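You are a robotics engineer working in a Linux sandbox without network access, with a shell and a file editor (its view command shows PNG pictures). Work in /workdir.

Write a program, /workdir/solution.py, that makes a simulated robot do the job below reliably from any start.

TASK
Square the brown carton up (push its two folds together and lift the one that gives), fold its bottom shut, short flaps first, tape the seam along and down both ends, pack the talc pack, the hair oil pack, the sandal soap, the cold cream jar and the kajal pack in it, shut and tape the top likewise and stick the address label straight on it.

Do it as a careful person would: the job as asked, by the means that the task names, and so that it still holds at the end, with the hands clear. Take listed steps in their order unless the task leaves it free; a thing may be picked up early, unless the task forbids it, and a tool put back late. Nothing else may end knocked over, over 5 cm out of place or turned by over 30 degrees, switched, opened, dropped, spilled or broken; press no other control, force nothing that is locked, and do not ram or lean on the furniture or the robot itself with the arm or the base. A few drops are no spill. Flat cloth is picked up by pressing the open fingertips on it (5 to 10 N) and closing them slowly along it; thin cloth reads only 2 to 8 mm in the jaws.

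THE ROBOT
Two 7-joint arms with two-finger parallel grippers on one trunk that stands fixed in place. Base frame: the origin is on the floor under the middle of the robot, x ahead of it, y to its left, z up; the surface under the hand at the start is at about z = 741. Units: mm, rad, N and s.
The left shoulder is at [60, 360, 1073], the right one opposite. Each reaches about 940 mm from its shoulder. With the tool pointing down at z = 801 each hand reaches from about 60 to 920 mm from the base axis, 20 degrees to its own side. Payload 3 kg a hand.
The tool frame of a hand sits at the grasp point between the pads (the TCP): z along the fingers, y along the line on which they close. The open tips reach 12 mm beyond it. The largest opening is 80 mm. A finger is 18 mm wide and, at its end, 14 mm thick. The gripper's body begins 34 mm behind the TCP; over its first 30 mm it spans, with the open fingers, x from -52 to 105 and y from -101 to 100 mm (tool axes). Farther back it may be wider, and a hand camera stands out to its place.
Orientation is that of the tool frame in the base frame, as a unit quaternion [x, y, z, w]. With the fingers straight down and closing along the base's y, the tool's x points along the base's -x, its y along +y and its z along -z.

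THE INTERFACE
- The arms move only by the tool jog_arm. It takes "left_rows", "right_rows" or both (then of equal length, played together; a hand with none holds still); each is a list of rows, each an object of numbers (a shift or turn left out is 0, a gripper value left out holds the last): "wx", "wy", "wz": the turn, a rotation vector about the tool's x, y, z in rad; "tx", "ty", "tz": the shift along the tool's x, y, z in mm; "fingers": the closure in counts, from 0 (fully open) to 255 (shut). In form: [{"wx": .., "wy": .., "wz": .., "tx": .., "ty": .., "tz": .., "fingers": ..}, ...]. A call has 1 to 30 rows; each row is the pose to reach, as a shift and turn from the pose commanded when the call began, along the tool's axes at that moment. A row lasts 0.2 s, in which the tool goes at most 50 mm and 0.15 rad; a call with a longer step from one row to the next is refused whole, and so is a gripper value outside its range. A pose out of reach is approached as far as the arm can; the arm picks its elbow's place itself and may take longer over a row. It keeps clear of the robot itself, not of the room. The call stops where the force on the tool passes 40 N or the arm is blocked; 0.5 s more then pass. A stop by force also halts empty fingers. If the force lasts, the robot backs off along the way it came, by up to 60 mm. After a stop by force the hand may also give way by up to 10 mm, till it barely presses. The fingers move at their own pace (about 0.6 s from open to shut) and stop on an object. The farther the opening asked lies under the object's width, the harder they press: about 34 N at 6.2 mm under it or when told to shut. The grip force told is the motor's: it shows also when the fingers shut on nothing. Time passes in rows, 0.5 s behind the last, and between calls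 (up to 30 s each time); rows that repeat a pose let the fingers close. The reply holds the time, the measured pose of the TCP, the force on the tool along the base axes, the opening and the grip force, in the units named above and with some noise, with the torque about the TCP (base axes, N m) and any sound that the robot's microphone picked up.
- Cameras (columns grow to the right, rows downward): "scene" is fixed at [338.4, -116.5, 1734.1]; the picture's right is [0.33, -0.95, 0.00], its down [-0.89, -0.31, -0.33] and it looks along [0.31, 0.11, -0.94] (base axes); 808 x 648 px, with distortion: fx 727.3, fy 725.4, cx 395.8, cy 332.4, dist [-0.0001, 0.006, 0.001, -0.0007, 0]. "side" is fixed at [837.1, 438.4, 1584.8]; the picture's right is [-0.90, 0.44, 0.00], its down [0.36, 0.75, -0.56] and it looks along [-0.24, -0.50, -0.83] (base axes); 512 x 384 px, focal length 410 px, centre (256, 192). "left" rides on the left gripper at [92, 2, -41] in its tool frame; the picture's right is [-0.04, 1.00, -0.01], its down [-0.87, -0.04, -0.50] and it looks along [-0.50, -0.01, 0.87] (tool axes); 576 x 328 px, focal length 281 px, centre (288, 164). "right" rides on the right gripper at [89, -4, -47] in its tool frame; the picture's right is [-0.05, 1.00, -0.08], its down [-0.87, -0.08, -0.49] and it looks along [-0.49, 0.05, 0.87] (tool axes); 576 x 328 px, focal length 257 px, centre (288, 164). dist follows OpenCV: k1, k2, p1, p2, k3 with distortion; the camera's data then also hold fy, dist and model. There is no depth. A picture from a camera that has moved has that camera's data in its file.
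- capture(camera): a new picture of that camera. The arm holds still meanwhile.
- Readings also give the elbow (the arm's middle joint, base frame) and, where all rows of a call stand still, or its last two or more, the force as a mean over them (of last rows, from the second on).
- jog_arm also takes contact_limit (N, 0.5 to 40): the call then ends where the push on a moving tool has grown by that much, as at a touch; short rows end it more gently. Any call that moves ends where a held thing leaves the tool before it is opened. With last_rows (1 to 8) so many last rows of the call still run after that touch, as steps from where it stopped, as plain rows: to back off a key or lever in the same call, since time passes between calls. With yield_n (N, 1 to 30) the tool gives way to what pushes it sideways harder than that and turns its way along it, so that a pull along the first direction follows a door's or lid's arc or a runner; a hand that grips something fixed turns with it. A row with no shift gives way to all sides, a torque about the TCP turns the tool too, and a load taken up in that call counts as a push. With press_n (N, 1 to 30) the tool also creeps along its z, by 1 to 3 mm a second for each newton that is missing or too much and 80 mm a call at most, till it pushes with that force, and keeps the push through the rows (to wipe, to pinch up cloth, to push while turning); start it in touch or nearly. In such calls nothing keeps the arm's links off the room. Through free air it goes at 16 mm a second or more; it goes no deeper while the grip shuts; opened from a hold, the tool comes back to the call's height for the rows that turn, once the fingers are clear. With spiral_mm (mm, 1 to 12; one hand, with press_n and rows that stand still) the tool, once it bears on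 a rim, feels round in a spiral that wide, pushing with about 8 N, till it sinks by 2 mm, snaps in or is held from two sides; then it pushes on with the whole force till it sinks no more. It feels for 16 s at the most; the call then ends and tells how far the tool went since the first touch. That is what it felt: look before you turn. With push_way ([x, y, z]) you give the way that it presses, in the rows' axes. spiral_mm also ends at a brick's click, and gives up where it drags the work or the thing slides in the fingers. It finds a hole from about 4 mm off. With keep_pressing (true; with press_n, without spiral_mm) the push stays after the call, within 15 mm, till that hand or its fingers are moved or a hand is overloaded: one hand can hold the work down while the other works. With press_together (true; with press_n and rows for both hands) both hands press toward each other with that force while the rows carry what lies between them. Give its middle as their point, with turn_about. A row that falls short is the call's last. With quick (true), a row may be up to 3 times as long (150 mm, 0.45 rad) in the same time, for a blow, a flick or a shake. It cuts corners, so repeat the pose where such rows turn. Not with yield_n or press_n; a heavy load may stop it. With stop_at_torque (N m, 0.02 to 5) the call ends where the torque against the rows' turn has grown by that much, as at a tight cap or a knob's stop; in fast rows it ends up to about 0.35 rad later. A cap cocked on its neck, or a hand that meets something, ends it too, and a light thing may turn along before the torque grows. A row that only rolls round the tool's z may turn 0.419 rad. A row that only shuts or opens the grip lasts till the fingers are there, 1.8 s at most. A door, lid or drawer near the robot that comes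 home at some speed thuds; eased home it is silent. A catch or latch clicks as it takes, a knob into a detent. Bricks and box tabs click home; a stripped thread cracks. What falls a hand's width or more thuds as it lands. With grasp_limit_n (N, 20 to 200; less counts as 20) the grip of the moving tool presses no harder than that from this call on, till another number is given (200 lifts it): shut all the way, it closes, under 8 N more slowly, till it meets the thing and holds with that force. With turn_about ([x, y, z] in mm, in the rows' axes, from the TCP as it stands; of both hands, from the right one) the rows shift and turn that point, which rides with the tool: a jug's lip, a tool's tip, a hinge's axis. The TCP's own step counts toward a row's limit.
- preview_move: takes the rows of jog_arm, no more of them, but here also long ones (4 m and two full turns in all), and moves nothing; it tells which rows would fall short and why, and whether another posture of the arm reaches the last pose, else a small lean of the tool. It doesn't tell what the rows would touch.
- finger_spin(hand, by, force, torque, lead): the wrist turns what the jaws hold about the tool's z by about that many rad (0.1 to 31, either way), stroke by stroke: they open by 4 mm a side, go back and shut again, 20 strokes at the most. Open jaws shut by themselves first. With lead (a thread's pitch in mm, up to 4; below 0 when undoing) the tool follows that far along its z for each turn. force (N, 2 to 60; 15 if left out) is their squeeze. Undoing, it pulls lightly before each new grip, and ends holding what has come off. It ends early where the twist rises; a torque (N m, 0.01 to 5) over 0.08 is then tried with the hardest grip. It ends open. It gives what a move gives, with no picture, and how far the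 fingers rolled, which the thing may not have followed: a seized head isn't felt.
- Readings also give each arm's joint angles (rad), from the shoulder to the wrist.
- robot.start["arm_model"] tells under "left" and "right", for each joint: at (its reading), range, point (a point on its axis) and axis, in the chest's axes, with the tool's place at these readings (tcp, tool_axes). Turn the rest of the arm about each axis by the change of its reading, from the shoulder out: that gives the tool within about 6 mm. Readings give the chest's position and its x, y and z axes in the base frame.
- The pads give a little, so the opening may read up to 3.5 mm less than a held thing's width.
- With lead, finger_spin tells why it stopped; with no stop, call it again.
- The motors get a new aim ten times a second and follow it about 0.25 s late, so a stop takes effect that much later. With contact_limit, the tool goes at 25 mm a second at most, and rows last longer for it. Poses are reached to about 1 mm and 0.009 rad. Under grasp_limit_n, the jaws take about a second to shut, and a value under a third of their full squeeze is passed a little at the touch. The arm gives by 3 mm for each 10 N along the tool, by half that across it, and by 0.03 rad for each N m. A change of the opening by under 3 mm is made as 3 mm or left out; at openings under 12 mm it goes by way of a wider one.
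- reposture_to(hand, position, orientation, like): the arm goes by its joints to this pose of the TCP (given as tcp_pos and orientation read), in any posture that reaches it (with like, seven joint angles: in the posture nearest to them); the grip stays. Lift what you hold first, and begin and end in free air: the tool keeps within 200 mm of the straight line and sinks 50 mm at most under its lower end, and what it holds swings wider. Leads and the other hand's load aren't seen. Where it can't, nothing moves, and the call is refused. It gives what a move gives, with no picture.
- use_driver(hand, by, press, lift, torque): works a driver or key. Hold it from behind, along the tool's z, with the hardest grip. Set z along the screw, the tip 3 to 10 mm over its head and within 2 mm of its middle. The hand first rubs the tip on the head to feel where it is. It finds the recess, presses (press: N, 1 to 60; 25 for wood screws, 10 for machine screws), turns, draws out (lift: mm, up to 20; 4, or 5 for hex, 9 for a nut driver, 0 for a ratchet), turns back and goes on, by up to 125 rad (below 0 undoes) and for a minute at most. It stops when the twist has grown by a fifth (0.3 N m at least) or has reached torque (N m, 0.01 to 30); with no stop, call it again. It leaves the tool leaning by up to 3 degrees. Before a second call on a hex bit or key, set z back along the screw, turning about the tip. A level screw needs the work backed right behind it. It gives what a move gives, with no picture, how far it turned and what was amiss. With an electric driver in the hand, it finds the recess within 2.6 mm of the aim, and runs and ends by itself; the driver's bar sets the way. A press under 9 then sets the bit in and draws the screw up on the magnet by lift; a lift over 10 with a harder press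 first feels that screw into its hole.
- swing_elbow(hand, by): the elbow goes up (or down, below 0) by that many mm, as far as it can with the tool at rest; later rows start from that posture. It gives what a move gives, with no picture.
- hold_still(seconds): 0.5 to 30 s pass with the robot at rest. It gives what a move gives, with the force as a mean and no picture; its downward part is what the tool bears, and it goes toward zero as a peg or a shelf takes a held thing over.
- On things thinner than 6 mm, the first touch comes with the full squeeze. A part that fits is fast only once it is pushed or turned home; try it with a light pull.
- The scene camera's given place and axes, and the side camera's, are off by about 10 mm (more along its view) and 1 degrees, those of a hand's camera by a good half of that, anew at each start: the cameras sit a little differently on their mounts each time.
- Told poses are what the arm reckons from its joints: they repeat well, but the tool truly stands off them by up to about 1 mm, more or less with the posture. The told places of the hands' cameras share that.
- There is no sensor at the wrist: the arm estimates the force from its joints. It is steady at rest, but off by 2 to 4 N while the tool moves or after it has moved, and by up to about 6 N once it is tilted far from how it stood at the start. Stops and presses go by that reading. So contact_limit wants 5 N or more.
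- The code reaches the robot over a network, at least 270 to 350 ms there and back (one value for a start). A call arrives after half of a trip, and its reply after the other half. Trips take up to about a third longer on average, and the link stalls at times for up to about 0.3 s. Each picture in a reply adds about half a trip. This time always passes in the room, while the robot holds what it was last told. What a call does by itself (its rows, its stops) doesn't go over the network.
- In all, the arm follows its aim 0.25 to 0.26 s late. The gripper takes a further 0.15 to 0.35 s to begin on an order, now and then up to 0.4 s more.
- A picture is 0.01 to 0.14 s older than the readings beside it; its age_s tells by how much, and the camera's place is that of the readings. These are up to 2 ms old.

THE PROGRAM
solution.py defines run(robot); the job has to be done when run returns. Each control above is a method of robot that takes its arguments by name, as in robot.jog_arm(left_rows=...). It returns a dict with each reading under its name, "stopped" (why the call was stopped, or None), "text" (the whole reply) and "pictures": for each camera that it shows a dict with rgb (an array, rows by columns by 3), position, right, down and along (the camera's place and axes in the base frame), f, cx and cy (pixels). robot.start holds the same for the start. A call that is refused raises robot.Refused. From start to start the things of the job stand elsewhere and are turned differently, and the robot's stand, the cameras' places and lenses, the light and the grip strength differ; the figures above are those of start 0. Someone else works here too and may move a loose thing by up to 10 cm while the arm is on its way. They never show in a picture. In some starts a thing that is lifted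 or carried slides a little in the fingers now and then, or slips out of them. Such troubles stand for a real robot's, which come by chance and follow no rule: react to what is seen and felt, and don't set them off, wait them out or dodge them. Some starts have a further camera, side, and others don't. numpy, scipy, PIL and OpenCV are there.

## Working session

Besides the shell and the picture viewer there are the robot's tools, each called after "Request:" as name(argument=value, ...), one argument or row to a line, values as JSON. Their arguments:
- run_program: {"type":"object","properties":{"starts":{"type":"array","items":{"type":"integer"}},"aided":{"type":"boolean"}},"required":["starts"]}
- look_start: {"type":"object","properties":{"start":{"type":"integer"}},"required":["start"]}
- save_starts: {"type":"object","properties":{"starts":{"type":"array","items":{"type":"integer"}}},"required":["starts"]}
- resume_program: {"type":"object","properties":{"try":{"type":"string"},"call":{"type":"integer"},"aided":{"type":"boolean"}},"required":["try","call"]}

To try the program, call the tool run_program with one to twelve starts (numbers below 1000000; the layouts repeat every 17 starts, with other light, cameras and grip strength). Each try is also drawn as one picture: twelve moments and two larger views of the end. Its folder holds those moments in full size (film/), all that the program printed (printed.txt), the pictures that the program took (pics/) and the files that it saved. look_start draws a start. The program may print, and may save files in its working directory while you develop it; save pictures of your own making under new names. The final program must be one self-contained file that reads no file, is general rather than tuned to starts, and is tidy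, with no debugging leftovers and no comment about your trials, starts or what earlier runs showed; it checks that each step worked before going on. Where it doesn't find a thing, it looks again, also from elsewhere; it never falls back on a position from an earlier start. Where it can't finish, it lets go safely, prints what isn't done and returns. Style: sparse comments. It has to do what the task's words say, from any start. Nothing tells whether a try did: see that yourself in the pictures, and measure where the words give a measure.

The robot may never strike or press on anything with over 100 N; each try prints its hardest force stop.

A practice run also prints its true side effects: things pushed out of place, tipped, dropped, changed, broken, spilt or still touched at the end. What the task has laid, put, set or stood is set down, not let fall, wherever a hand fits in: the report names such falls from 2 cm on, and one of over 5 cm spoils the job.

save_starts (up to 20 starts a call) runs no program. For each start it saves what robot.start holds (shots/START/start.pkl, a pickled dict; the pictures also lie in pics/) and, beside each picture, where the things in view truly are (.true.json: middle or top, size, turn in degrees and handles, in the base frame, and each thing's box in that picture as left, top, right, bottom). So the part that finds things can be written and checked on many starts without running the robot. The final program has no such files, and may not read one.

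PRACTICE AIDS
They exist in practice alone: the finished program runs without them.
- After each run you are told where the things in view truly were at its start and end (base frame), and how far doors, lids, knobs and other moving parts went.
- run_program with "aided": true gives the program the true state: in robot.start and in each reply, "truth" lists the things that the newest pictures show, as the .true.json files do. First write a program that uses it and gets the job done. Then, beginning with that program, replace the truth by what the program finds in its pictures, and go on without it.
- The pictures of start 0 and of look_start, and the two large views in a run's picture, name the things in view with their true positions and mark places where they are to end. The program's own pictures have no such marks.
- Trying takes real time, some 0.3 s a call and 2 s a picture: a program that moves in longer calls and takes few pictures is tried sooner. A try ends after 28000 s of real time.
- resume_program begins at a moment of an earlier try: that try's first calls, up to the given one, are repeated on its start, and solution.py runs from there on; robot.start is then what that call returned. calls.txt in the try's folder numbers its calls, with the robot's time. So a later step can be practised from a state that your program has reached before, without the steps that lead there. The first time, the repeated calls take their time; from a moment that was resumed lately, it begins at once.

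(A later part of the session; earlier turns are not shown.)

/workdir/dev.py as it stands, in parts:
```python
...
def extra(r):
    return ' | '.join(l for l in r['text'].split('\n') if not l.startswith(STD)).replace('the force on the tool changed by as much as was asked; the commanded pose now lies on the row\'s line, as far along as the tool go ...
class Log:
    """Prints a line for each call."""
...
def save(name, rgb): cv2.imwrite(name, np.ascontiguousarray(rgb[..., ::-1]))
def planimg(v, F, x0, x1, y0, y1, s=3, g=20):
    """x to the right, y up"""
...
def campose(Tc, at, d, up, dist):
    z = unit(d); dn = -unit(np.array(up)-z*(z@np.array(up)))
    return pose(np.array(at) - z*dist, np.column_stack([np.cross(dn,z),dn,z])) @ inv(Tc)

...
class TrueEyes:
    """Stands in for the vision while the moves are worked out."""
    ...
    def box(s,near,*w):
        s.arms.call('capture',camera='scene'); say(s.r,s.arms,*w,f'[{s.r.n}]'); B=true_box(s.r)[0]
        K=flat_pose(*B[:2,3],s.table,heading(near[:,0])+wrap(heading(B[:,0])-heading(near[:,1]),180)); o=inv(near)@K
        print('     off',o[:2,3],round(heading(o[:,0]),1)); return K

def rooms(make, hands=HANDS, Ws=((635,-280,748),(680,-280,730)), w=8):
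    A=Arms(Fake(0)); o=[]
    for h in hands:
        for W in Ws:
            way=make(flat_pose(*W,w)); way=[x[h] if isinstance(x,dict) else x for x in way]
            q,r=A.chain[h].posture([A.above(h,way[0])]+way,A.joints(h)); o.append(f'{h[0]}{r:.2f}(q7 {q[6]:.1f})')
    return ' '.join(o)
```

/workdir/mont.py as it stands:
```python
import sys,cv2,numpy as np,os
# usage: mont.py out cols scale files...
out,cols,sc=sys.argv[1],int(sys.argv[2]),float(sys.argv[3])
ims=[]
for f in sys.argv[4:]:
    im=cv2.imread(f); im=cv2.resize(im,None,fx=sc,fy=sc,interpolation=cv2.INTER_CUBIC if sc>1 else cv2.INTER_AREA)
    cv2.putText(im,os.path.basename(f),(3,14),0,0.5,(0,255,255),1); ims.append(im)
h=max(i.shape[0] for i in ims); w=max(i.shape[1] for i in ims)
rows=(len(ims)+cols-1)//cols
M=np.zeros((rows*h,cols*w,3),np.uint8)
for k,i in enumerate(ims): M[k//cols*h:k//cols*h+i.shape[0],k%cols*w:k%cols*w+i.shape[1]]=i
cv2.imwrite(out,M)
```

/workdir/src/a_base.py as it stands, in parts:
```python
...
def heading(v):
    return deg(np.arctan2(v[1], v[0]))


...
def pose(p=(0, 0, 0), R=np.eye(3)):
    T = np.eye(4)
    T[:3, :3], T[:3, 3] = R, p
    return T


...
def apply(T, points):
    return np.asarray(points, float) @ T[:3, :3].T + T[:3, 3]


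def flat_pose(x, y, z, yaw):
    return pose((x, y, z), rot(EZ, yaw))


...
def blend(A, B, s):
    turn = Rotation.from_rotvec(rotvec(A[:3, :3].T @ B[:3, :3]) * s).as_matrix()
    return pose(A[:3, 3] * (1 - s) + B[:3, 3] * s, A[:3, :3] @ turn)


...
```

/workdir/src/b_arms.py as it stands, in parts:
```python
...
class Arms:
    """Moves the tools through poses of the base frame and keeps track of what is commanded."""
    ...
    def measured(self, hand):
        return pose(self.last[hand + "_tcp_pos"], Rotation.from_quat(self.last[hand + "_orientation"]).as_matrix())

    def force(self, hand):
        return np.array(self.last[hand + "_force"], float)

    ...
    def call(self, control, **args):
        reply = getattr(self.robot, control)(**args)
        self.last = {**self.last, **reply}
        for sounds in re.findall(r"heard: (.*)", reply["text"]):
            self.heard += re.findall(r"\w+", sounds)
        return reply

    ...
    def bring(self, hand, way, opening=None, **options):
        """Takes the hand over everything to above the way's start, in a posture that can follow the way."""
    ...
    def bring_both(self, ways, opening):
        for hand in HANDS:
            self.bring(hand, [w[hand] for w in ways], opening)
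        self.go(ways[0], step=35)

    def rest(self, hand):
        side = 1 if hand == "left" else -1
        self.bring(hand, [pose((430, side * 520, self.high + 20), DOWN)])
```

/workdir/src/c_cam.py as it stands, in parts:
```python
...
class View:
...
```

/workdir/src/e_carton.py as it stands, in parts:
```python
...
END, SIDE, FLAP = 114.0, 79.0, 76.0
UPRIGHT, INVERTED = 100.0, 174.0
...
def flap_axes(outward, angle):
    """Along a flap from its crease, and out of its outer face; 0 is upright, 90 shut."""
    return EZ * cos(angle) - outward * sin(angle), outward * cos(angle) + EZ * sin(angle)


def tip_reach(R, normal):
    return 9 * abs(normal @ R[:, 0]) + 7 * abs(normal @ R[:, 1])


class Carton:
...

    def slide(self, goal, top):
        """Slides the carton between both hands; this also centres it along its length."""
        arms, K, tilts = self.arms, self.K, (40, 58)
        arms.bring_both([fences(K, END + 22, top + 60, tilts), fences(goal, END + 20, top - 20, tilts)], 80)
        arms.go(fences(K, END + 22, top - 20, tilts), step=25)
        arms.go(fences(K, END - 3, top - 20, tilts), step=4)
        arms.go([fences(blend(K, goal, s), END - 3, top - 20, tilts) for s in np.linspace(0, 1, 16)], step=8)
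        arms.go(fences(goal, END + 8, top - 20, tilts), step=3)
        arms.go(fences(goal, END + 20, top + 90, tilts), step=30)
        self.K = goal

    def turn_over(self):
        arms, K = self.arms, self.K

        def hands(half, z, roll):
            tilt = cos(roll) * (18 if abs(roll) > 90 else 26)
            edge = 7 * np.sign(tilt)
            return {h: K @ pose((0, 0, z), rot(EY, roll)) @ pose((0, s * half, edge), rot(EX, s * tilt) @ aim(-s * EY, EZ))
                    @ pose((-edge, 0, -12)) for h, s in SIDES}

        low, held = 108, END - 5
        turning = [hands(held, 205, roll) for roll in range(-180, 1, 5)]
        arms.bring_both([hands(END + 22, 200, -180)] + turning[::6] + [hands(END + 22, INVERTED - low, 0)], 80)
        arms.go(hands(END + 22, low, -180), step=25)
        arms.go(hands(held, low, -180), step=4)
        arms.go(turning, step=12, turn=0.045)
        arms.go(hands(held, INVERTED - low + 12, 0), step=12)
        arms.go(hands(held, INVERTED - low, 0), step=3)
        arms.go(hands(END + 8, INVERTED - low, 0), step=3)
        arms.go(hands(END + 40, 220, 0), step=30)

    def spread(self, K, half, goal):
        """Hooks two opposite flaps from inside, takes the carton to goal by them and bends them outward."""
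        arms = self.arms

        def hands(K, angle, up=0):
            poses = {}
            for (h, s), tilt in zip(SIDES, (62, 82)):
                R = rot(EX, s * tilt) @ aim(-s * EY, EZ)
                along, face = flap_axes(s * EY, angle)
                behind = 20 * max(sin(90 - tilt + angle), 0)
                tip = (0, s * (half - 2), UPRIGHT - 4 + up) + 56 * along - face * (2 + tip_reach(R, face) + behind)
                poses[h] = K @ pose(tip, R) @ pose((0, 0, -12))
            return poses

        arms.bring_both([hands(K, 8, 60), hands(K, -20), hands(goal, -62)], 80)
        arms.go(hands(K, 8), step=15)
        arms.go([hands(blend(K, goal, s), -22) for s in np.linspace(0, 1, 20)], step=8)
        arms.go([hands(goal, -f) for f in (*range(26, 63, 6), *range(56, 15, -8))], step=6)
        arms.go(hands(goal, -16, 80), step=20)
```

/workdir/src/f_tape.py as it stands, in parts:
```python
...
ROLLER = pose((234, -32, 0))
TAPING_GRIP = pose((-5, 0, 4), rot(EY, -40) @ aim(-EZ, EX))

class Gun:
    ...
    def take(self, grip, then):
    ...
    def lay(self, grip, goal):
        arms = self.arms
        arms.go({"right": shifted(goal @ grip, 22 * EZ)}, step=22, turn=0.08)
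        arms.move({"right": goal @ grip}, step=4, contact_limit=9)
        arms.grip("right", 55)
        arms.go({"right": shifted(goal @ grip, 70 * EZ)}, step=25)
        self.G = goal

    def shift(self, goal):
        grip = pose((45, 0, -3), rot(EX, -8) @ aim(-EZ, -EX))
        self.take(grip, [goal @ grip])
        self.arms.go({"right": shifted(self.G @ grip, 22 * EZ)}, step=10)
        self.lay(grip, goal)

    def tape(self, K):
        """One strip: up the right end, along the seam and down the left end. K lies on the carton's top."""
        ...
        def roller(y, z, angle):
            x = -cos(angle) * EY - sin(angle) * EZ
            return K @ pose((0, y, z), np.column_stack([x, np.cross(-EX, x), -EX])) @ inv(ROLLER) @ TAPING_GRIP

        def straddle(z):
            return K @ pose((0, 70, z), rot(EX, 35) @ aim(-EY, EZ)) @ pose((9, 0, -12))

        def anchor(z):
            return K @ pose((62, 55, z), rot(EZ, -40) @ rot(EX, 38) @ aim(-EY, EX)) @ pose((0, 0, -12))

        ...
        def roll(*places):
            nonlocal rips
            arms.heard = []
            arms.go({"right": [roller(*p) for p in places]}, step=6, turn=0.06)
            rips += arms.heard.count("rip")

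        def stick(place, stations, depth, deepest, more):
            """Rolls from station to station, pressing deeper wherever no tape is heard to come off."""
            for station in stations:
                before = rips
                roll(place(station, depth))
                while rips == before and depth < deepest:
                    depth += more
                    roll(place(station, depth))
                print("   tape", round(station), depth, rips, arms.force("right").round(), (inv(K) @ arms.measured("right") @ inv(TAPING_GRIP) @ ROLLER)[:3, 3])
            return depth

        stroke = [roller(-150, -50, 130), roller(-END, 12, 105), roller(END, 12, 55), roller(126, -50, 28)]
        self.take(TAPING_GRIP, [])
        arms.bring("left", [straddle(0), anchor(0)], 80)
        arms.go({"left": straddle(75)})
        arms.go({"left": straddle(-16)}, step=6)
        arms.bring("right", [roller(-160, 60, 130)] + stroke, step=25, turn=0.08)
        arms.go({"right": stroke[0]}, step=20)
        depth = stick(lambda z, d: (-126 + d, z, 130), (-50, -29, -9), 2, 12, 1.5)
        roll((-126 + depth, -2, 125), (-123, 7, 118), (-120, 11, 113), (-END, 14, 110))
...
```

```bash
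cd /workdir
python3 - <<'EOF'
p='/workdir/src/e_carton.py'; s=open(p).read()
a=s.index('    def slide('); b=s.index('    def turn_over')
s=s[:a]+'''    def slide(self, goal, top):
        """Slides the shut carton by two opposite corners, each between the fingers of a hand; this also centres it."""
        arms, K = self.arms, self.K

        def hands(K, out, up=0):
            yaw = 0.45 * heading(K[:, 0]) - 11 - heading(K[:, 0])
            corner = pose((SIDE - 25 * cos(yaw), END + 25 * sin(yaw), top - 22 + up), rot(EZ, yaw)) @ pose((0, out, 0))
            return {h: K @ flat_pose(0, 0, 0, 90 - 90 * s) @ corner @ pose(R=rot(EX, 30) @ aim(-EY, EZ)) @ pose((-7, 0, -12))
                    for h, s in SIDES}

        arms.bring_both([hands(K, 50, 30), hands(K, 0), hands(goal, 0), hands(goal, 40, 40)], 50)
        arms.go(hands(K, 25), step=10)
        arms.go(hands(K, -1), step=3)
        arms.go([hands(blend(K, goal, s), -1) for s in np.linspace(0, 1, 25)], step=8)
        arms.go([hands(goal, 10), hands(goal, 40, 40)], step=6)
        self.K = goal

'''+s[b:]
open(p,'w').write(s)
p='/workdir/src/f_tape.py'; s=open(p).read()
s=s.replace("TAPING_GRIP = pose((-5, 0, 4), rot(EY, -40) @ aim(-EZ, EX))","TAPING_GRIP = pose((43, 0, 0), rot(EY, 9) @ DOWN)")
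s=s.replace("K @ pose((0, 70, z), rot(EX, 35) @ aim(-EY, EZ)) @ pose((9, 0, -12))","K @ pose((0, 68, z), rot(EZ, -15) @ rot(EX, 48) @ aim(-EY, -EZ)) @ pose((-9, 0, -12))")
s=s.replace("K @ pose((62, 55, z), rot(EZ, -40) @ rot(EX, 38) @ aim(-EY, EX)) @ pose((0, 0, -12))","K @ pose((62, 0, z), rot(EZ, -90) @ rot(EX, 48) @ aim(-EY, -EZ)) @ pose((-9, 0, -12))")
a=s.index('        stroke = [')
s=s[:a]+'''        stroke = [roller(-145, -50, 95), roller(-END, 12, 95), roller(END, 12, 65), roller(126, -50, 38)]
        self.take(TAPING_GRIP, [])
        arms.bring("left", [straddle(0), anchor(0)], 80)
        arms.go({"left": straddle(75)})
        arms.go({"left": straddle(-10)}, step=6); print("   straddle", arms.force("left"))
        arms.bring("right", [roller(-145, 30, 92)] + stroke, step=25, turn=0.08)
        arms.go({"right": stroke[0]}, step=20)
        depth = stick(lambda z, d: (-126 + d, z, 95), (-50, -29, -9), 1, 12, 1.5)
        roll((-126 + depth, -2, 95), (-123, 7, 95), (-120, 11, 95), (-END, 14, 95))
        top = lambda y, d: (y, 12 - d, np.interp(y, (0, 100), (95, 70)))
        stations = np.linspace(-102, 102, 11)
        depth = stick(top, stations[:4], 0, 8, 0.8)
        arms.go({"left": [straddle(25), anchor(25)]}, step=20)
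        arms.go({"left": anchor(-8)}, step=5)
        print("   anchor", arms.force("left"))
        stick(top, stations[4:], depth, 8, 0.8)
        roll((END, 13, 62), (122, 10, 52), (126, 3, 44))
        depth = stick(lambda z, d: (126 - d, z, 38), (-10, -30, -50), 1, 12, 1.5)
        for angle in (45, 52, 58, 64):
            roll((126 - depth + max(angle - 52, 0) * 0.4, -58, angle)); print("   cut", angle, arms.heard, arms.force("right"))
        arms.go({"right": [roller(150, -50, 60), roller(150, 70, 70)]}, step=12); print("   away", arms.heard)
        arms.go({"left": anchor(60)}, step=15)
        arms.bring("right", [park @ TAPING_GRIP], step=25, turn=0.08); print("   away", arms.heard)
        self.lay(TAPING_GRIP, park)
'''
open(p,'w').write(s)
EOF
cat > /tmp/t1.py <<'EOF'
import sys; sys.path.insert(0,'/workdir')
from dev import *
for top in (174,100):
  for t in (25,30,38):
    def hands(K, out, up=0):
        yaw = 0.45 * heading(K[:, 0]) - 11 - heading(K[:, 0])
        corner = pose((SIDE - 25 * cos(yaw), END + 25 * sin(yaw), top - 22 + up), rot(EZ, yaw)) @ pose((0, out, 0))
        return {h: K @ flat_pose(0, 0, 0, 90 - 90 * s) @ corner @ pose(R=rot(EX, t) @ aim(-EY, EZ)) @ pose((-7, 0, -12)) for h, s in SIDES}
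    g=lambda W:flat_pose(min(W[0,3],655),-280,W[2,3],82)
    print(top,t,rooms(lambda W:[hands(W,50,30),hands(W,0),hands(blend(W,g(W),.5),0),hands(g(W),0),hands(g(W),40,40)]),'| back',rooms(lambda W:[hands(g(W),50,30),hands(g(W),0),hands(W,0),hands(W,40,40)]))
  st=lambda K,z:K @ pose((0, 68, z+top), rot(EZ, -15) @ rot(EX, 48) @ aim(-EY, -EZ)) @ pose((-9, 0, -12))
  an=lambda K,z:K @ pose((62, 0, z+top), rot(EZ, -90) @ rot(EX, 48) @ aim(-EY, -EZ)) @ pose((-9, 0, -12))
  print(rooms(lambda W:[st(g(W),0),an(g(W),0)],['left']))
EOF
python3 /tmp/t1.py
```

```text
174 25 l0.35(q7 1.2) l0.38(q7 1.2) r-4.73(q7 1.0) r-1.55(q7 0.8) | back l0.35(q7 0.7) l0.38(q7 0.8) r-9.00(q7 0.1) r-9.00(q7 0.1)
174 30 l0.48(q7 1.2) l0.47(q7 1.3) r0.08(q7 0.9) r-13.73(q7 0.9) | back l0.48(q7 1.0) l0.47(q7 0.9) r-3.95(q7 1.2) r-9.00(q7 0.1)
174 38 l0.62(q7 1.4) l0.48(q7 1.5) r0.34(q7 0.9) r-2.17(q7 1.2) | back l0.65(q7 1.4) l0.49(q7 1.6) r0.26(q7 1.1) r-9.00(q7 0.1)
l0.46(q7 1.0) l0.42(q7 0.9)
100 25 l0.26(q7 1.2) l0.30(q7 1.2) r-8.64(q7 0.8) r-9.05(q7 0.9) | back l0.26(q7 0.7) l0.30(q7 0.7) r-4.78(q7 1.2) r-9.00(q7 0.1)
100 30 l0.35(q7 1.2) l0.34(q7 1.3) r0.00(q7 0.8) r-17.51(q7 0.9) | back l0.35(q7 1.0) l0.34(q7 0.9) r-7.17(q7 1.2) r-9.00(q7 0.1)
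100 38 l0.54(q7 1.3) l0.37(q7 1.5) r0.33(q7 0.9) r-4.09(q7 1.1) | back l0.53(q7 1.4) l0.36(q7 1.5) r0.23(q7 1.1) r-10.13(q7 1.0)
l0.30(q7 1.0) l0.26(q7 0.9)
```

```bash
cd /workdir && python3 - <<'EOF'
p='/workdir/src/e_carton.py'; s=open(p).read()
s=s.replace("corner @ pose(R=rot(EX, 30) @ aim(-EY, EZ)) @ pose((-7, 0, -12))\n                    for","corner @ pose(R=rot(EX, 42 - 6 * s) @ aim(-EY, EZ))\n                    @ pose((-7, 0, -12)) for")
open(p,'w').write(s)
EOF
cat > solution.py <<'EOF'
import sys; sys.path.insert(0,'/workdir')
from dev import *
def run(robot):
    robot = Log(robot, 2); A = Arms(robot); E=TrueEyes(A); E.table=733; C=Carton(A,E); G=Gun(A,E)
    W=flat_pose(665,-290,E.table,8); robot.frame=W; robot.trace=(7,12)
    C.K=E.box(W); G.G=flat_pose(W[0,3]+50,W[1,3]-410,E.table+29,5)
    try:
        C.slide(flat_pose(650,-280,733,82),INVERTED); C.K=E.box(C.K,'slid')
        G.shift(flat_pose(650,-690,762,5)); print('parked',robot.n)
        G.tape(C.K@pose((0,0,INVERTED))); E.box(C.K,'taped')
    except Failed as e: print('FAILED',robot.n,e,extra(A.last))
EOF
```

```text
(no output)
```

Request:
resume_program(
  try="047_start13",
  call=89,
  aided=true,
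)

```text
start 13: the program ran to its end; ended at 418 s after 92 calls; force stops 0; side effects: none; picture: runs/052_start13/film.png
truly, at the start (base frame, mm): brown carton middle [754.0, -189.0, 735.0], turned -78.0 degrees; talc pack middle [846.0, -1.0, 747.0], turned -8.0 degrees; brown carton inside top [713.0, -198.0, 811.0], turned -78.0 degrees; hair oil pack middle [584.0, 14.0, 750.0], turned 125.0 degrees; sandal soap middle [597.0, 115.0, 746.0], turned 62.0 degrees; cold cream jar middle [683.0, 210.0, 751.0], turned -65.0 degrees; kajal pack middle [746.0, -17.0, 742.0], turned -84.0 degrees; address label middle [827.0, 122.0, 808.0], turned -84.0 degrees; brown carton front bottom flap middle [670.0, -207.0, 735.0], turned to 0.0 degrees (shut 90.0, open 0.0); brown carton left bottom flap middle [666.0, -172.0, 741.0], turned to 0.0 degrees (shut 90.0, open 0.0); brown carton back bottom flap middle [701.0, -353.0, 744.0], turned to 0.0 degrees (shut 90.0, open 0.0); brown carton right bottom flap middle [712.0, -387.0, 737.0], turned to -0.0 degrees (shut 90.0, open 0.0); label feeder middle [853.0, 125.0, 770.0], turned -84.0 degrees; brown carton left wall middle [747.0, -155.0, 741.0], turned to 2.0 degrees (shut 90.0, open 0.0); brown carton back wall middle [785.0, -336.0, 744.0], turned to 178.0 degrees (shut 90.0, open 0.0); brown carton left top flap middle [828.0, -138.0, 741.0], turned to 0.0 degrees (shut 90.0, open 0.0)
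truly, at the end (base frame, mm): brown carton middle [643.0, -352.0, 857.0], turned -5.0 degrees; talc pack middle [846.0, -1.0, 747.0], turned -8.0 degrees; brown carton inside top [650.0, -276.0, 899.0], turned -5.0 degrees; hair oil pack middle [584.0, 14.0, 750.0], turned 125.0 degrees; sandal soap middle [597.0, 115.0, 746.0], turned 62.0 degrees; cold cream jar middle [683.0, 210.0, 751.0], turned -65.0 degrees; kajal pack middle [746.0, -17.0, 742.0], turned -84.0 degrees; address label middle [827.0, 122.0, 808.0], turned -84.0 degrees; brown carton back bottom flap middle [659.0, -238.0, 905.0], turned to 90.3 degrees (shut 90.0, open 0.0); red tape gun middle [743.0, -664.0, 762.0], turned 5.0 degrees; brown carton left bottom flap middle [579.0, -271.0, 901.0], turned to 90.0 degrees (shut 90.0, open 0.0); brown carton right bottom flap middle [726.0, -281.0, 901.0], turned to 90.0 degrees (shut 90.0, open 0.0); brown carton front bottom flap middle [646.0, -314.0, 905.0], turned to 90.2 degrees (shut 90.0, open 0.0); brown carton back wall middle [663.0, -200.0, 857.0], turned to 92.5 degrees (shut 90.0, open 0.0); brown carton left wall middle [542.0, -266.0, 857.0], turned to 87.5 degrees (shut 90.0, open 0.0); brown carton right wall middle [764.0, -286.0, 857.0], turned to 87.5 degrees (shut 90.0, open 0.0)
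truly, parts that move: brown carton front bottom flap turns from 90 (shut) to 0 (open) degrees: 0 at the start, 0 to 90.2 on the way, 90.2 at the end; brown carton left bottom flap turns from 90 (shut) to 0 (open) degrees: 0 at the start, 0 to 90 on the way, 90 at the end; brown carton back bottom flap turns from 90 (shut) to 0 (open) degrees: 0 at the start, 0 to 90.3 on the way, 90.3 at the end; brown carton right bottom flap turns from 90 (shut) to 0 (open) degrees: -0 at the start, -0 to 90 on the way, 90 at the end; brown carton left wall turns from 90 (shut) to 0 (open) degrees: 2 at the start, 2 to 89 on the way, 87.5 at the end; brown carton back wall turns from 90 (shut) to 0 (open) degrees: 178 at the start, 91 to 178 on the way, 92.5 at the end; brown carton left top flap turns from 90 (shut) to 0 (open) degrees: 0 at the start, 0 to 0 on the way, -0 at the end; brown carton right wall turns from 90 (shut) to 0 (open) degrees: 89 at the start, 87.4 to 89 on the way, 87.5 at the end
-90 fb47 lb88 rb88 
[9] L 61 121 153 F 1 3 1 | R -61 -119 156 F -2 -3 3 | a=89 0 1 124 yaw89 xz-0 zz-90 fb47 lb88 rb88 
[10] L -90 113 154 F -0 1 2 | R 61 -88 156 F -0 -4 1 | a=87 -14 13 124 yaw165 xz-0 zz-90 bb47 fb46 lb89 rb89 
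[11] L -102 152 193 F -1 0 1 | R 73 -127 196 F -1 -3 3 | a=87 -14 13 124 yaw165 xz-0 zz-90 bb47 fb46 lb89 rb89 
slid [12] L [-1.   0.2  0.8] R [-0.2 -2.8  3.5] a=87 [ 649 -279  857] yaw173 xz-0 zz-90 bb47 fb46 lb89 rb89
     off [0.4 1. ] 1.2
gun not seen ['brown carton', 'talc pack', 'brown carton inside', 'hair oil pack', 'sandal soap', 'cold cream jar', 'kajal pack', 'address label', 'brown carton left bottom flap', 'brown carton left wall', 'brown carton back bottom flap', 'brown carton back wall', 'brown carton left top flap', 'brown carton front bottom flap', 'brown carton back top flap', 'brown carton right bottom flap']
parked 24
gun not seen ['brown carton', 'talc pack', 'brown carton inside', 'hair oil pack', 'sandal soap', 'cold cream jar', 'kajal pack', 'address label', 'brown carton left bottom flap', 'brown carton left wall', 'brown carton back bottom flap', 'brown carton back wall', 'brown carton left top flap', 'brown carton front bottom flap', 'brown carton back top flap', 'brown carton right bottom flap']
   straddle [-0.3  0.1 15.6]
   tape -50 13.0 0 [ 5. -2.  1.] [  -0.6 -120.4  -51.1]
   tape -29 13.0 1 [ 5. -2.  1.] [  -0.1 -118.8  -29.7]
   tape -9 13.0 2 [ 4. -2.  3.] [  -0.1 -118.5   -9.8]
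   tape -102 0.8 3 [ 1. -2.  7.] [   1.  -100.7   13.6]
   tape -82 0.8 4 [ 1. -0.  8.] [  0.8 -79.8  13.4]
   tape -61 0.8 5 [-0. -1.  8.] [  0.7 -60.   13.4]
   tape -41 0.8 6 [-1. -2.  9.] [  0.5 -39.3  13.3]
   anchor [-4.3  0.6 14.8]
   tape -20 0.8 7 [ 1. -1.  8.] [  0.8 -18.8  13.2]
   tape 0 0.8 8 [ 1. -1. 10.] [ 0.2  1.7 13.5]
   tape 20 0.8 10 [ 1. -2. 10.] [ 0.7 21.  13.5]
   tape 41 0.8 11 [-0. -0. 11.] [ 0.3 41.1 13.4]
   tape 61 0.8 12 [ 1. -1. 12.] [ 0.9 61.  13.6]
   tape 82 0.8 13 [ 2. -2. 12.] [-0.5 79.9 13.7]
   tape 102 0.8 14 [-0. -2. 10.] [ 0.2 99.9 13.9]
   tape -10 4.0 15 [-6. -0.  1.] [ -0.2 125.  -11.7]
   tape -30 4.0 16 [-4. -1.  1.] [ -0.2 124.5 -31.8]
   tape -50 13.0 16 [-5. -1.  2.] [ -0.3 116.9 -52.8]
   cut 45 ['snap'] [-7.3 -1.5  3.9]
   cut 52 [] [-14.8  -1.4   7.4]
   cut 58 [] [-15.7  -0.9  11.9]
   cut 64 [] [-16.2   0.7  19.4]
   away []
   away []
taped [91] L [-0.4  0.6  0.3] R [-0.4 -1.6  1. ] a=88 [ 653 -276  857] yaw175 xz-0 zz-90 bb90 fb90 lb90 rb90
     off [ 3.9 -3.4] 1.7
```

```bash
cd /workdir
cat > solution.py <<'EOF'
import sys; sys.path.insert(0,'/workdir')
from dev import *
def run(robot):
    robot = Log(robot, 2); A = Arms(robot)
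    K=flat_pose(653,-276,733+174,84.5)
    for h in HANDS:
        r=A.call('capture',camera=h); Tc=inv(A.measured(h))@View(r['pictures'][h]).T
        if h=='left': T=campose(Tc,apply(K,(0,114,-30)),K[:3,:3]@(-.3,-1,-.7),-EZ,230)
        else: T=campose(Tc,apply(K,(0,-114,-30)),K[:3,:3]@(.7,.55,-1),-EZ,200)
        try: A.bring(h,[T],80)
        except Failed as e:
            print(e); continue
        A.go({h:T}); v=View(A.call('capture',camera=h)['pictures'][h])
        s=1 if h=='left' else -1
        F=K@pose((0,s*114,0),np.column_stack([-s*EX,EZ,s*EY]))
        save(f'/workdir/v/wall_{h}.png',planimg(v,F,-80,80,-110,10,3))
        A.rest(h)
    A.call('capture',camera='scene')
EOF
tail -1 runs/052_start13/calls.txt
```

```text
180 417.4 s capture
```

Request:
resume_program(
  try="052_start13",
  call=180,
  aided=true,
)

```text
start 13: the program ran to its end; ended at 444 s after 15 calls; force stops 0; side effects: none; picture: runs/053_start13/film.png
truly, at the start (base frame, mm): brown carton middle [754.0, -189.0, 735.0], turned -78.0 degrees; talc pack middle [846.0, -1.0, 747.0], turned -8.0 degrees; brown carton inside top [713.0, -198.0, 811.0], turned -78.0 degrees; hair oil pack middle [584.0, 14.0, 750.0], turned 125.0 degrees; sandal soap middle [597.0, 115.0, 746.0], turned 62.0 degrees; cold cream jar middle [683.0, 210.0, 751.0], turned -65.0 degrees; kajal pack middle [746.0, -17.0, 742.0], turned -84.0 degrees; address label middle [827.0, 122.0, 808.0], turned -84.0 degrees; brown carton front bottom flap middle [670.0, -207.0, 735.0], turned to 0.0 degrees (shut 90.0, open 0.0); brown carton left bottom flap middle [666.0, -172.0, 741.0], turned to 0.0 degrees (shut 90.0, open 0.0); brown carton back bottom flap middle [701.0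, -353.0, 744.0], turned to 0.0 degrees (shut 90.0, open 0.0); brown carton right bottom flap middle [712.0, -387.0, 737.0], turned to -0.0 degrees (shut 90.0, open 0.0); label feeder middle [853.0, 125.0, 770.0], turned -84.0 degrees; brown carton left wall middle [747.0, -155.0, 741.0], turned to 2.0 degrees (shut 90.0, open 0.0); brown carton back wall middle [785.0, -336.0, 744.0], turned to 178.0 degrees (shut 90.0, open 0.0); brown carton left top flap middle [828.0, -138.0, 741.0], turned to 0.0 degrees (shut 90.0, open 0.0)
truly, at the end (base frame, mm): brown carton middle [644.0, -352.0, 857.0], turned -5.0 degrees; talc pack middle [846.0, -1.0, 747.0], turned -8.0 degrees; brown carton inside top [651.0, -276.0, 899.0], turned -5.0 degrees; hair oil pack middle [584.0, 14.0, 750.0], turned 125.0 degrees; sandal soap middle [597.0, 115.0, 746.0], turned 62.0 degrees; cold cream jar middle [683.0, 210.0, 751.0], turned -65.0 degrees; kajal pack middle [746.0, -17.0, 742.0], turned -84.0 degrees; address label middle [827.0, 122.0, 808.0], turned -84.0 degrees; brown carton left bottom flap middle [580.0, -271.0, 901.0], turned to 89.9 degrees (shut 90.0, open 0.0); brown carton front bottom flap middle [647.0, -314.0, 905.0], turned to 90.1 degrees (shut 90.0, open 0.0); brown carton left wall middle [542.0, -266.0, 857.0], turned to 87.5 degrees (shut 90.0, open 0.0); brown carton back bottom flap middle [660.0, -238.0, 905.0], turned to 90.2 degrees (shut 90.0, open 0.0); brown carton front top flap middle [644.0, -352.0, 771.0], turned to 1.0 degrees (shut 90.0, open 0.0); brown carton left top flap middle [542.0, -266.0, 774.0], turned to -0.0 degrees (shut 90.0, open 0.0); brown carton right bottom flap middle [727.0, -281.0, 901.0], turned to 89.9 degrees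 (shut 90.0, open 0.0)
truly, parts that move: brown carton front bottom flap turns from 90 (shut) to 0 (open) degrees: 0 at the start, 0 to 90.1 on the way, 90.1 at the end; brown carton left bottom flap turns from 90 (shut) to 0 (open) degrees: 0 at the start, 0 to 89.9 on the way, 89.9 at the end; brown carton back bottom flap turns from 90 (shut) to 0 (open) degrees: 0 at the start, 0 to 90.2 on the way, 90.2 at the end; brown carton right bottom flap turns from 90 (shut) to 0 (open) degrees: -0 at the start, -0 to 89.9 on the way, 89.9 at the end; brown carton left wall turns from 90 (shut) to 0 (open) degrees: 2 at the start, 2 to 89 on the way, 87.5 at the end; brown carton back wall turns from 90 (shut) to 0 (open) degrees: 178 at the start, 91 to 178 on the way, 92.5 at the end; brown carton left top flap turns from 90 (shut) to 0 (open) degrees: 0 at the start, 0 to 0 on the way, -0 at the end; brown carton right wall turns from 90 (shut) to 0 (open) degrees: 89 at the start, 87.4 to 89 on the way, 87.5 at the end
```

```bash
cd /workdir && python3 mont.py v/m.png 2 1 v/wall_*.png $(ls runs/053_start13/pics/*left.png | tail -1) $(ls runs/053_start13/pics/*right.png | tail -1)
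```

```text
(no output)
```

View /workdir/v/m.png

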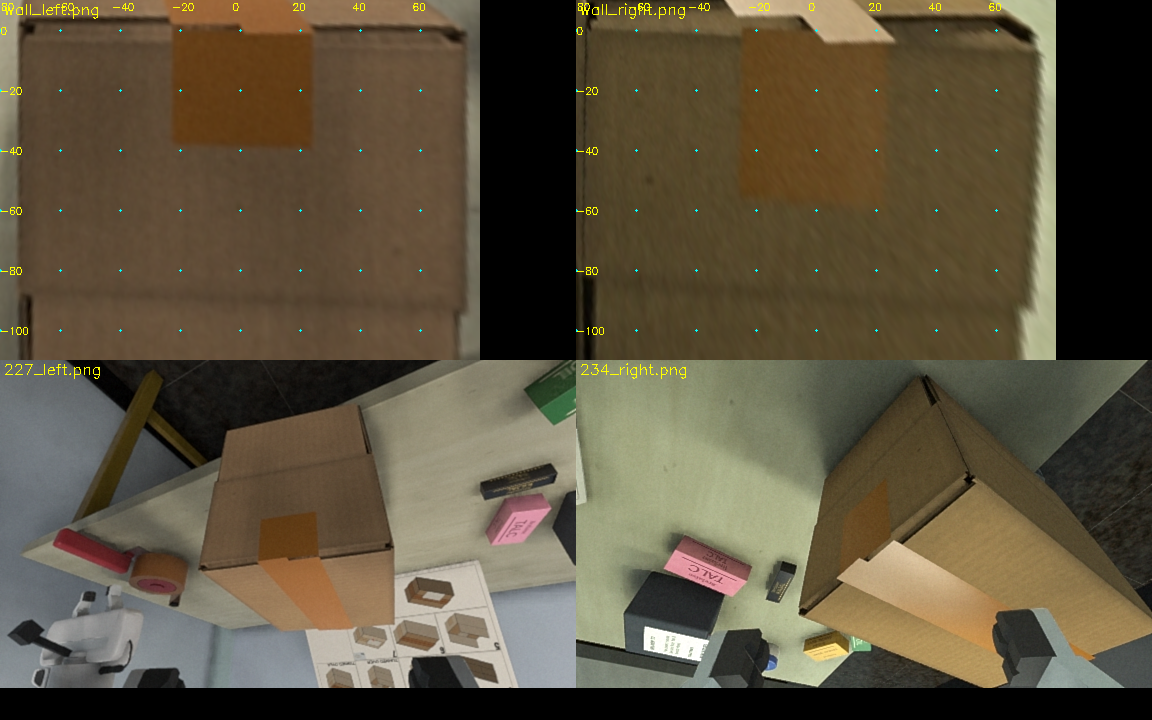

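```bash
cd /workdir
python3 - <<'EOF'
p='/workdir/src/f_tape.py'; s=open(p).read()
a=s.index('        stroke = [')
s=s[:a]+'''        def hold(place):
            free = arms.force("left")[2]
            arms.go({"left": place(-8)}, step=6)
            push = arms.force("left")[2] - free
            arms.go({"left": place(-8 - np.clip(24 - push, 0, 18) / 1.7)}, step=3); print("   hold", push, arms.force("left"))

        stroke = [roller(-145, -45, 95), roller(-END, 12, 95), roller(END, 12, 65), roller(126, -45, 28)]
        self.take(TAPING_GRIP, [])
        arms.bring("left", [straddle(0), anchor(0)], 80)
        arms.go({"left": straddle(75)})
        hold(straddle)
        arms.bring("right", [roller(-145, 30, 92)] + stroke, step=25, turn=0.08)
        arms.go({"right": stroke[0]}, step=20)
        depth = stick(lambda z, d: (-126 + d, z, 95), (-44, -28, -9), 1, 12, 1.5)
        roll((-126 + depth, -2, 95), (-123, 7, 95), (-120, 11, 95), (-END, 14, 95))
        top = lambda y, d: (y, 12 - d, np.interp(y, (0, 100), (95, 70)))
        stations = np.linspace(-105, 105, 12)
        depth = stick(top, stations[:4], -1, 8, 0.8)
        arms.go({"left": [straddle(25), anchor(25)]}, step=20)
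        hold(anchor)
        stick(top, stations[4:], depth, 8, 0.8)
        roll((END, 13, 58), (122, 10, 46), (126, 3, 36))
        depth = stick(lambda z, d: (126 - d, z, 28), (-9, -27, -43), 1, 12, 1.5)
        for angle in (34, 39, 44, 49, 54, 59):
            roll((126 - depth, -58, angle)); print("   cut", angle, arms.heard, arms.force("right"))
            if "snap" in arms.heard:
                break
        arms.go({"right": [roller(150, -50, 60), roller(150, 70, 70)]}, step=12)
        arms.go({"left": anchor(60)}, step=15)
        arms.bring("right", [park @ TAPING_GRIP], step=25, turn=0.08)
        self.lay(TAPING_GRIP, park)
'''
open(p,'w').write(s)
p='/workdir/src/e_carton.py'; s=open(p).read()
s=s.replace("hands(K, -1)","hands(K, 0)").replace("s), -1) for","s), 0) for")
a=s.index('    def spread(')
s=s[:a]+'''    def spread(self, K, half, tilts, bend):
        """Hooks two opposite flaps from inside and bends them outward."""
        arms = self.arms

        def hands(angle, up=0):
            poses = {}
            for (h, s), tilt in zip(SIDES, tilts):
                R = rot(EX, s * tilt) @ aim(-s * EY, -EZ)
                along, face = flap_axes(s * EY, angle)
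                behind = 20 * max(sin(90 - tilt + angle), 0)
                tip = (0, s * (half - 2), UPRIGHT - 6 + up) + 56 * along - face * (2 + tip_reach(R, face) + behind)
                poses[h] = K @ pose(tip, R) @ pose((0, 0, -12))
            return poses

        arms.bring_both([hands(10, 60), hands(10), hands(-bend)], 80)
        arms.go(hands(10), step=15)
        arms.go([hands(-f) for f in (*np.linspace(-5, bend, 14), *np.linspace(bend - 6, 12, 7))], step=7)
        arms.go(hands(-12, 80), step=20)
'''
open(p,'w').write(s)
EOF
cat > exp/packopt.py <<'EOF'
import sys; sys.path.insert(0,'/workdir')
from dev import *
import itertools
def edges(x,y,z,n=9):
    P=[]
    for k in range(3):
        for c in itertools.product(*[(np.linspace(*v,n) if i==k else v) for i,v in enumerate((x,y,z))]): P.append(c)
    return np.array(P,float)
HP=np.vstack([edges((-19,19),(-101,100),(-100,-34),21),edges((80,105),(-14,14),(-80,-41)),edges((-52,-30),(-21,21),(-82,-40))]+[[(46*cos(a),46*sin(a),z) for a in range(0,360,30) for z in (-100,-130,-160,-190)]])
def wall(u,z,half,top,flare):
    du,dz=u-half,z-top
    r=du*sin(flare)+dz*cos(flare); n=-du*cos(flare)+dz*sin(flare)
    d=np.where(dz<0,-du,np.where(r<0,np.hypot(du,dz),n))
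    return np.where(r>76,np.maximum(np.hypot(r-76,np.maximum(n,0)),d),d).min()
def clearance(T,fl,fs):
    P=apply(T,HP)
    return [wall(P[:,0],P[:,2],75,96,fl),wall(-P[:,0],P[:,2],75,96,fl),wall(P[:,1],P[:,2],110,92,fs),wall(-P[:,1],P[:,2],110,92,fs)]
if __name__=='__main__':
  for fl,fs in ((30,30),(38,38),(45,45)):
    print(fl,fs)
    for name,y,base,w,h,fall in (('talc',2,10,52,28,10),('oil',-54,10,36,34,10),('jar',60,10,50,32,10),('soap',2,38,50,25,5),('kajal',-54,44,24,19,5)):
        best=[]
        for lean,roll,x in itertools.product(range(0,36,5),range(0,36,4),range(-30,40,4)):
            ro=roll*np.sign(y)
            zc=base+max(h/2+fall,h/2*cos(ro)+w/2*abs(sin(ro))+3)
            T=pose((x,y,zc),rot(EX,ro))@pose((0,0,h/2-2),rot(EY,-lean)@aim(-EZ,EX))
            c=clearance(T,fl,fs); best.append((min(c)+.2*min(c[:2])+.2*min(c[2:])-.1*roll-.1*lean,lean,roll,x,np.round(c),zc-base-h/2))
        print('  ',name,*max(best,key=lambda b:b[0])[1:])
EOF
python3 exp/packopt.py
cat > solution.py <<'EOF'
import sys; sys.path.insert(0,'/workdir')
from dev import *
def run(robot):
    robot = Log(robot, 2); A = Arms(robot); E=TrueEyes(A); E.table=733; C=Carton(A,E); G=Gun(A,E)
    W=flat_pose(665,-280,E.table,8); robot.frame=W
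    C.K=flat_pose(650,-280,733,82); G.G=flat_pose(650,-690,762,5); E.gun=lambda near:near
    try:
        G.tape(C.K@pose((0,0,INVERTED))); E.box(C.K,'taped')
        C.slide(W,INVERTED); E.box(W,'back')
        robot.trace=(robot.n+5,robot.n+22)
        C.turn_over(); robot.trace=None; C.K=E.box(W,'turned')
        C.spread(C.K,END,(72,78),70); C.K=E.box(C.K,'short')
        C.spread(C.K@flat_pose(0,0,0,90),SIDE,(62,84),70); C.K=E.box(C.K,'long')
    except Failed as e: print('FAILED',robot.n,e,extra(A.last))
EOF
sed -i 's/, (inv(K) @ arms.measured("right") @ inv(TAPING_GRIP) @ ROLLER)\[:3, 3\])/, end="")/' src/f_tape.py
```

```text
30 30
   talc 30 0 18 [ 7.  7.  7. 12.] 10.0
   oil 0 32 -26 [-4. -3. 17. 17.] 10.0
   jar 0 32 -26 [-4. -3. 12. 25.] 13.81675114433294
   soap 20 4 2 [12. 10. 12.  9.] 5.0
   kajal 30 32 18 [ 8.  7. 24. 10.] 7.915488084284505
38 38
   talc 35 4 30 [12. 11.  9.  8.] 10.0
   oil 30 32 14 [ 5.  3. 19.  9.] 10.0
   jar 30 32 18 [ 4.  7.  5. 27.] 13.81675114433294
   soap 20 4 6 [14. 13. 12.  9.] 5.0
   kajal 35 32 30 [13. 15. 25. 14.] 7.915488084284505
45 45
   talc 35 4 34 [15. 15.  9.  8.] 10.0
   oil 30 32 18 [ 5.  7. 19. 12.] 10.0
   jar 30 32 18 [ 7.  7.  9. 27.] 13.81675114433294
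   soap 30 4 30 [22. 23.  9.  9.] 5.0
   kajal 35 32 34 [16. 19. 25. 19.] 7.915488084284505
```

Request:
resume_program(
  try="052_start13",
  call=113,
  aided=true,
)

```text
start 13: the program ran to its end; ended at 481 s after 85 calls; force stops 0; side effects: parcel right is still touched; parcel left is still touched; picture: runs/054_start13/film.png
truly, at the start (base frame, mm): brown carton middle [754.0, -189.0, 735.0], turned -78.0 degrees; talc pack middle [846.0, -1.0, 747.0], turned -8.0 degrees; brown carton inside top [713.0, -198.0, 811.0], turned -78.0 degrees; hair oil pack middle [584.0, 14.0, 750.0], turned 125.0 degrees; sandal soap middle [597.0, 115.0, 746.0], turned 62.0 degrees; cold cream jar middle [683.0, 210.0, 751.0], turned -65.0 degrees; kajal pack middle [746.0, -17.0, 742.0], turned -84.0 degrees; address label middle [827.0, 122.0, 808.0], turned -84.0 degrees; brown carton front bottom flap middle [670.0, -207.0, 735.0], turned to 0.0 degrees (shut 90.0, open 0.0); brown carton left bottom flap middle [666.0, -172.0, 741.0], turned to 0.0 degrees (shut 90.0, open 0.0); brown carton back bottom flap middle [701.0, -353.0, 744.0], turned to 0.0 degrees (shut 90.0, open 0.0); brown carton right bottom flap middle [712.0, -387.0, 737.0], turned to -0.0 degrees (shut 90.0, open 0.0); label feeder middle [853.0, 125.0, 770.0], turned -84.0 degrees; brown carton left wall middle [747.0, -155.0, 741.0], turned to 2.0 degrees (shut 90.0, open 0.0); brown carton back wall middle [785.0, -336.0, 744.0], turned to 178.0 degrees (shut 90.0, open 0.0); brown carton left top flap middle [828.0, -138.0, 741.0], turned to 0.0 degrees (shut 90.0, open 0.0)
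truly, at the end (base frame, mm): brown carton middle [528.0, -299.0, 985.0], turned -80.0 degrees; talc pack middle [846.0, -1.0, 747.0], turned -8.0 degrees; brown carton inside top [607.0, -284.0, 950.0], turned -80.0 degrees; hair oil pack middle [584.0, 14.0, 750.0], turned 125.0 degrees; sandal soap middle [597.0, 115.0, 746.0], turned 62.0 degrees; cold cream jar middle [683.0, 210.0, 751.0], turned -65.0 degrees; kajal pack middle [746.0, -17.0, 742.0], turned -84.0 degrees; address label middle [827.0, 122.0, 808.0], turned -84.0 degrees; brown carton right bottom flap middle [623.0, -360.0, 949.0], turned to 89.9 degrees (shut 90.0, open 0.0); brown carton left bottom flap middle [596.0, -215.0, 955.0], turned to 89.9 degrees (shut 90.0, open 0.0); brown carton right wall middle [594.0, -403.0, 922.0], turned to 87.4 degrees (shut 90.0, open 0.0); brown carton left wall middle [556.0, -183.0, 927.0], turned to 87.4 degrees (shut 90.0, open 0.0); brown carton back bottom flap middle [636.0, -285.0, 923.0], turned to 90.2 degrees (shut 90.0, open 0.0); brown carton front bottom flap middle [589.0, -289.0, 985.0], turned to 90.2 degrees (shut 90.0, open 0.0); brown carton back wall middle [621.0, -286.0, 864.0], turned to 92.6 degrees (shut 90.0, open 0.0); brown carton right top flap middle [529.0, -413.0, 872.0], turned to 0.2 degrees (shut 90.0, open 0.0)
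truly, parts that move: brown carton front bottom flap turns from 90 (shut) to 0 (open) degrees: 0 at the start, 0 to 90.3 on the way, 90.2 at the end; brown carton left bottom flap turns from 90 (shut) to 0 (open) degrees: 0 at the start, 0 to 90 on the way, 89.9 at the end; brown carton back bottom flap turns from 90 (shut) to 0 (open) degrees: 0 at the start, 0 to 90.3 on the way, 90.2 at the end; brown carton right bottom flap turns from 90 (shut) to 0 (open) degrees: -0 at the start, -0 to 90 on the way, 89.9 at the end; brown carton left wall turns from 90 (shut) to 0 (open) degrees: 2 at the start, 2 to 89 on the way, 87.4 at the end; brown carton back wall turns from 90 (shut) to 0 (open) degrees: 178 at the start, 91 to 178 on the way, 92.6 at the end; brown carton left top flap turns from 90 (shut) to 0 (open) degrees: 0 at the start, 0 to 0 on the way, -0 at the end; brown carton right wall turns from 90 (shut) to 0 (open) degrees: 89 at the start, 87.4 to 89 on the way, 87.4 at the end
   hold 15.5 [ 0.1  0.7 20.1]
   tape -44 4.0 1 [ 4. -1. -0.]   tape -28 4.0 2 [ 5. -1.  0.]   tape -9 4.0 3 [ 4. -2.  1.]   tape -105 2.2 4 [ 1. -2.  8.]   tape -86 2.2 5 [-0. -1. 10.]   tape -67 2.2 6 [ 0. -1.  9.]   tape -48 2.2 7 [ 1. -2.  9.]   hold 13.3 [-7.7  1.4 24.4]
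   tape -29 2.2 8 [ 0. -2.  8.]   tape -10 2.2 9 [ 0. -2.  7.]   tape 10 2.2 10 [ 1. -2.  9.]   tape 29 2.2 11 [ 0. -1.  9.]   tape 48 2.2 12 [ 1. -2.  7.]   tape 67 2.2 13 [ 0. -1.  9.]   tape 86 2.2 14 [ 0. -0. 10.]   tape 105 2.2 15 [ 1. -0.  8.]   tape -9 4.0 16 [-5. -1.  2.]   tape -27 4.0 17 [-5. -0.  2.]   tape -43 5.5 18 [-6. -0.  1.]   cut 34 [] [-3.5 -0.6  1.4]
   cut 39 [] [-4.9 -1.3  1.8]
   cut 44 [] [-2.  -0.6  0.3]
   cut 49 ['snap'] [-6.1 -0.9  2.5]
taped [60] L [-0.6  0.4  1.5] R [ 0.3 -0.9  1.8] a=87 [ 650 -277  857] yaw173 xz-0 zz-90 bb90 fb90 lb90 rb90
     off [3.  0.6] 1.4
back [72] L [-1.5 -0.6  1.3] R [-0.7 -2.7  2.9] a=87 [ 664 -280  857] yaw99 xz-0 zz-90 bb90 fb90 lb90 rb90
     off [-1.4  0.6] 0.6
[77] L -9 160 318 F -2 1 3 | R -13 -147 318 F -0 -3 6 | a=87 -1 1 124 yaw91 xz0 zz-90 bb90 fb90 lb90 rb90 
[78] L 0 150 204 F -2 -1 3 | R 0 -149 204 F -1 -3 5 | a=87 -1 1 124 yaw91 xz-0 zz-90 bb90 fb90 lb90 rb90 
[79] L -1 149 112 F -2 1 3 | R -0 -150 112 F 0 -4 5 | a=87 -1 1 124 yaw91 xz-0 zz-90 bb90 fb90 lb90 rb90 
[80] L 2 127 111 F -2 11 3 | R 0 -128 112 F -0 -14 5 | a=87 -2 0 124 yaw93 xz0 zz-90 bb90 fb90 lb90 rb90 
[81] L 4 124 210 F -2 6 12 | R 3 -125 210 F 1 -6 12 | a=87 -12 -0 124 yaw93 xz0 zz-90 bb90 fb90 lb90 rb90 
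[82] L 0 126 203 F -2 8 3 | R -2 -127 204 F -1 -9 6 | a=87 -43 0 125 yaw92 xz-0 zz-89 bb90 fb90 lb90 rb90 
[83] L -2 127 209 F -1 9 2 | R -3 -127 209 F -0 -12 5 | a=87 -86 -0 171 yaw92 xz2 zz-49 bb90 fb90 lb90 rb90 
[84] L -1 127 211 F -1 8 0 | R -1 -127 211 F -1 -10 5 | a=87 -91 -0 192 yaw92 xz1 zz-38 bb90 fb90 lb90 rb90 
FAILED 84 a move was stopped: out of reach left hand out of reach, approached as far as the arm can: row 7 (row 7: joint 5, 6 at its end (1 is at the shoulder); short by 2.0 mm and 0.087 rad)
```

```bash
cd /workdir
cat > solution.py <<'EOF'
import sys; sys.path.insert(0,'/workdir')
from dev import *
def run(robot):
    robot = Log(robot, 2); A = Arms(robot)
    print(A.measured('left'),A.measured('right'),A.last['left_ft_torque'],A.last['right_ft_torque'],A.last['text'][-300:])
    for c in ('scene','side','left','right'): A.call('capture',camera=c)
EOF
```

```text
(no output)
```

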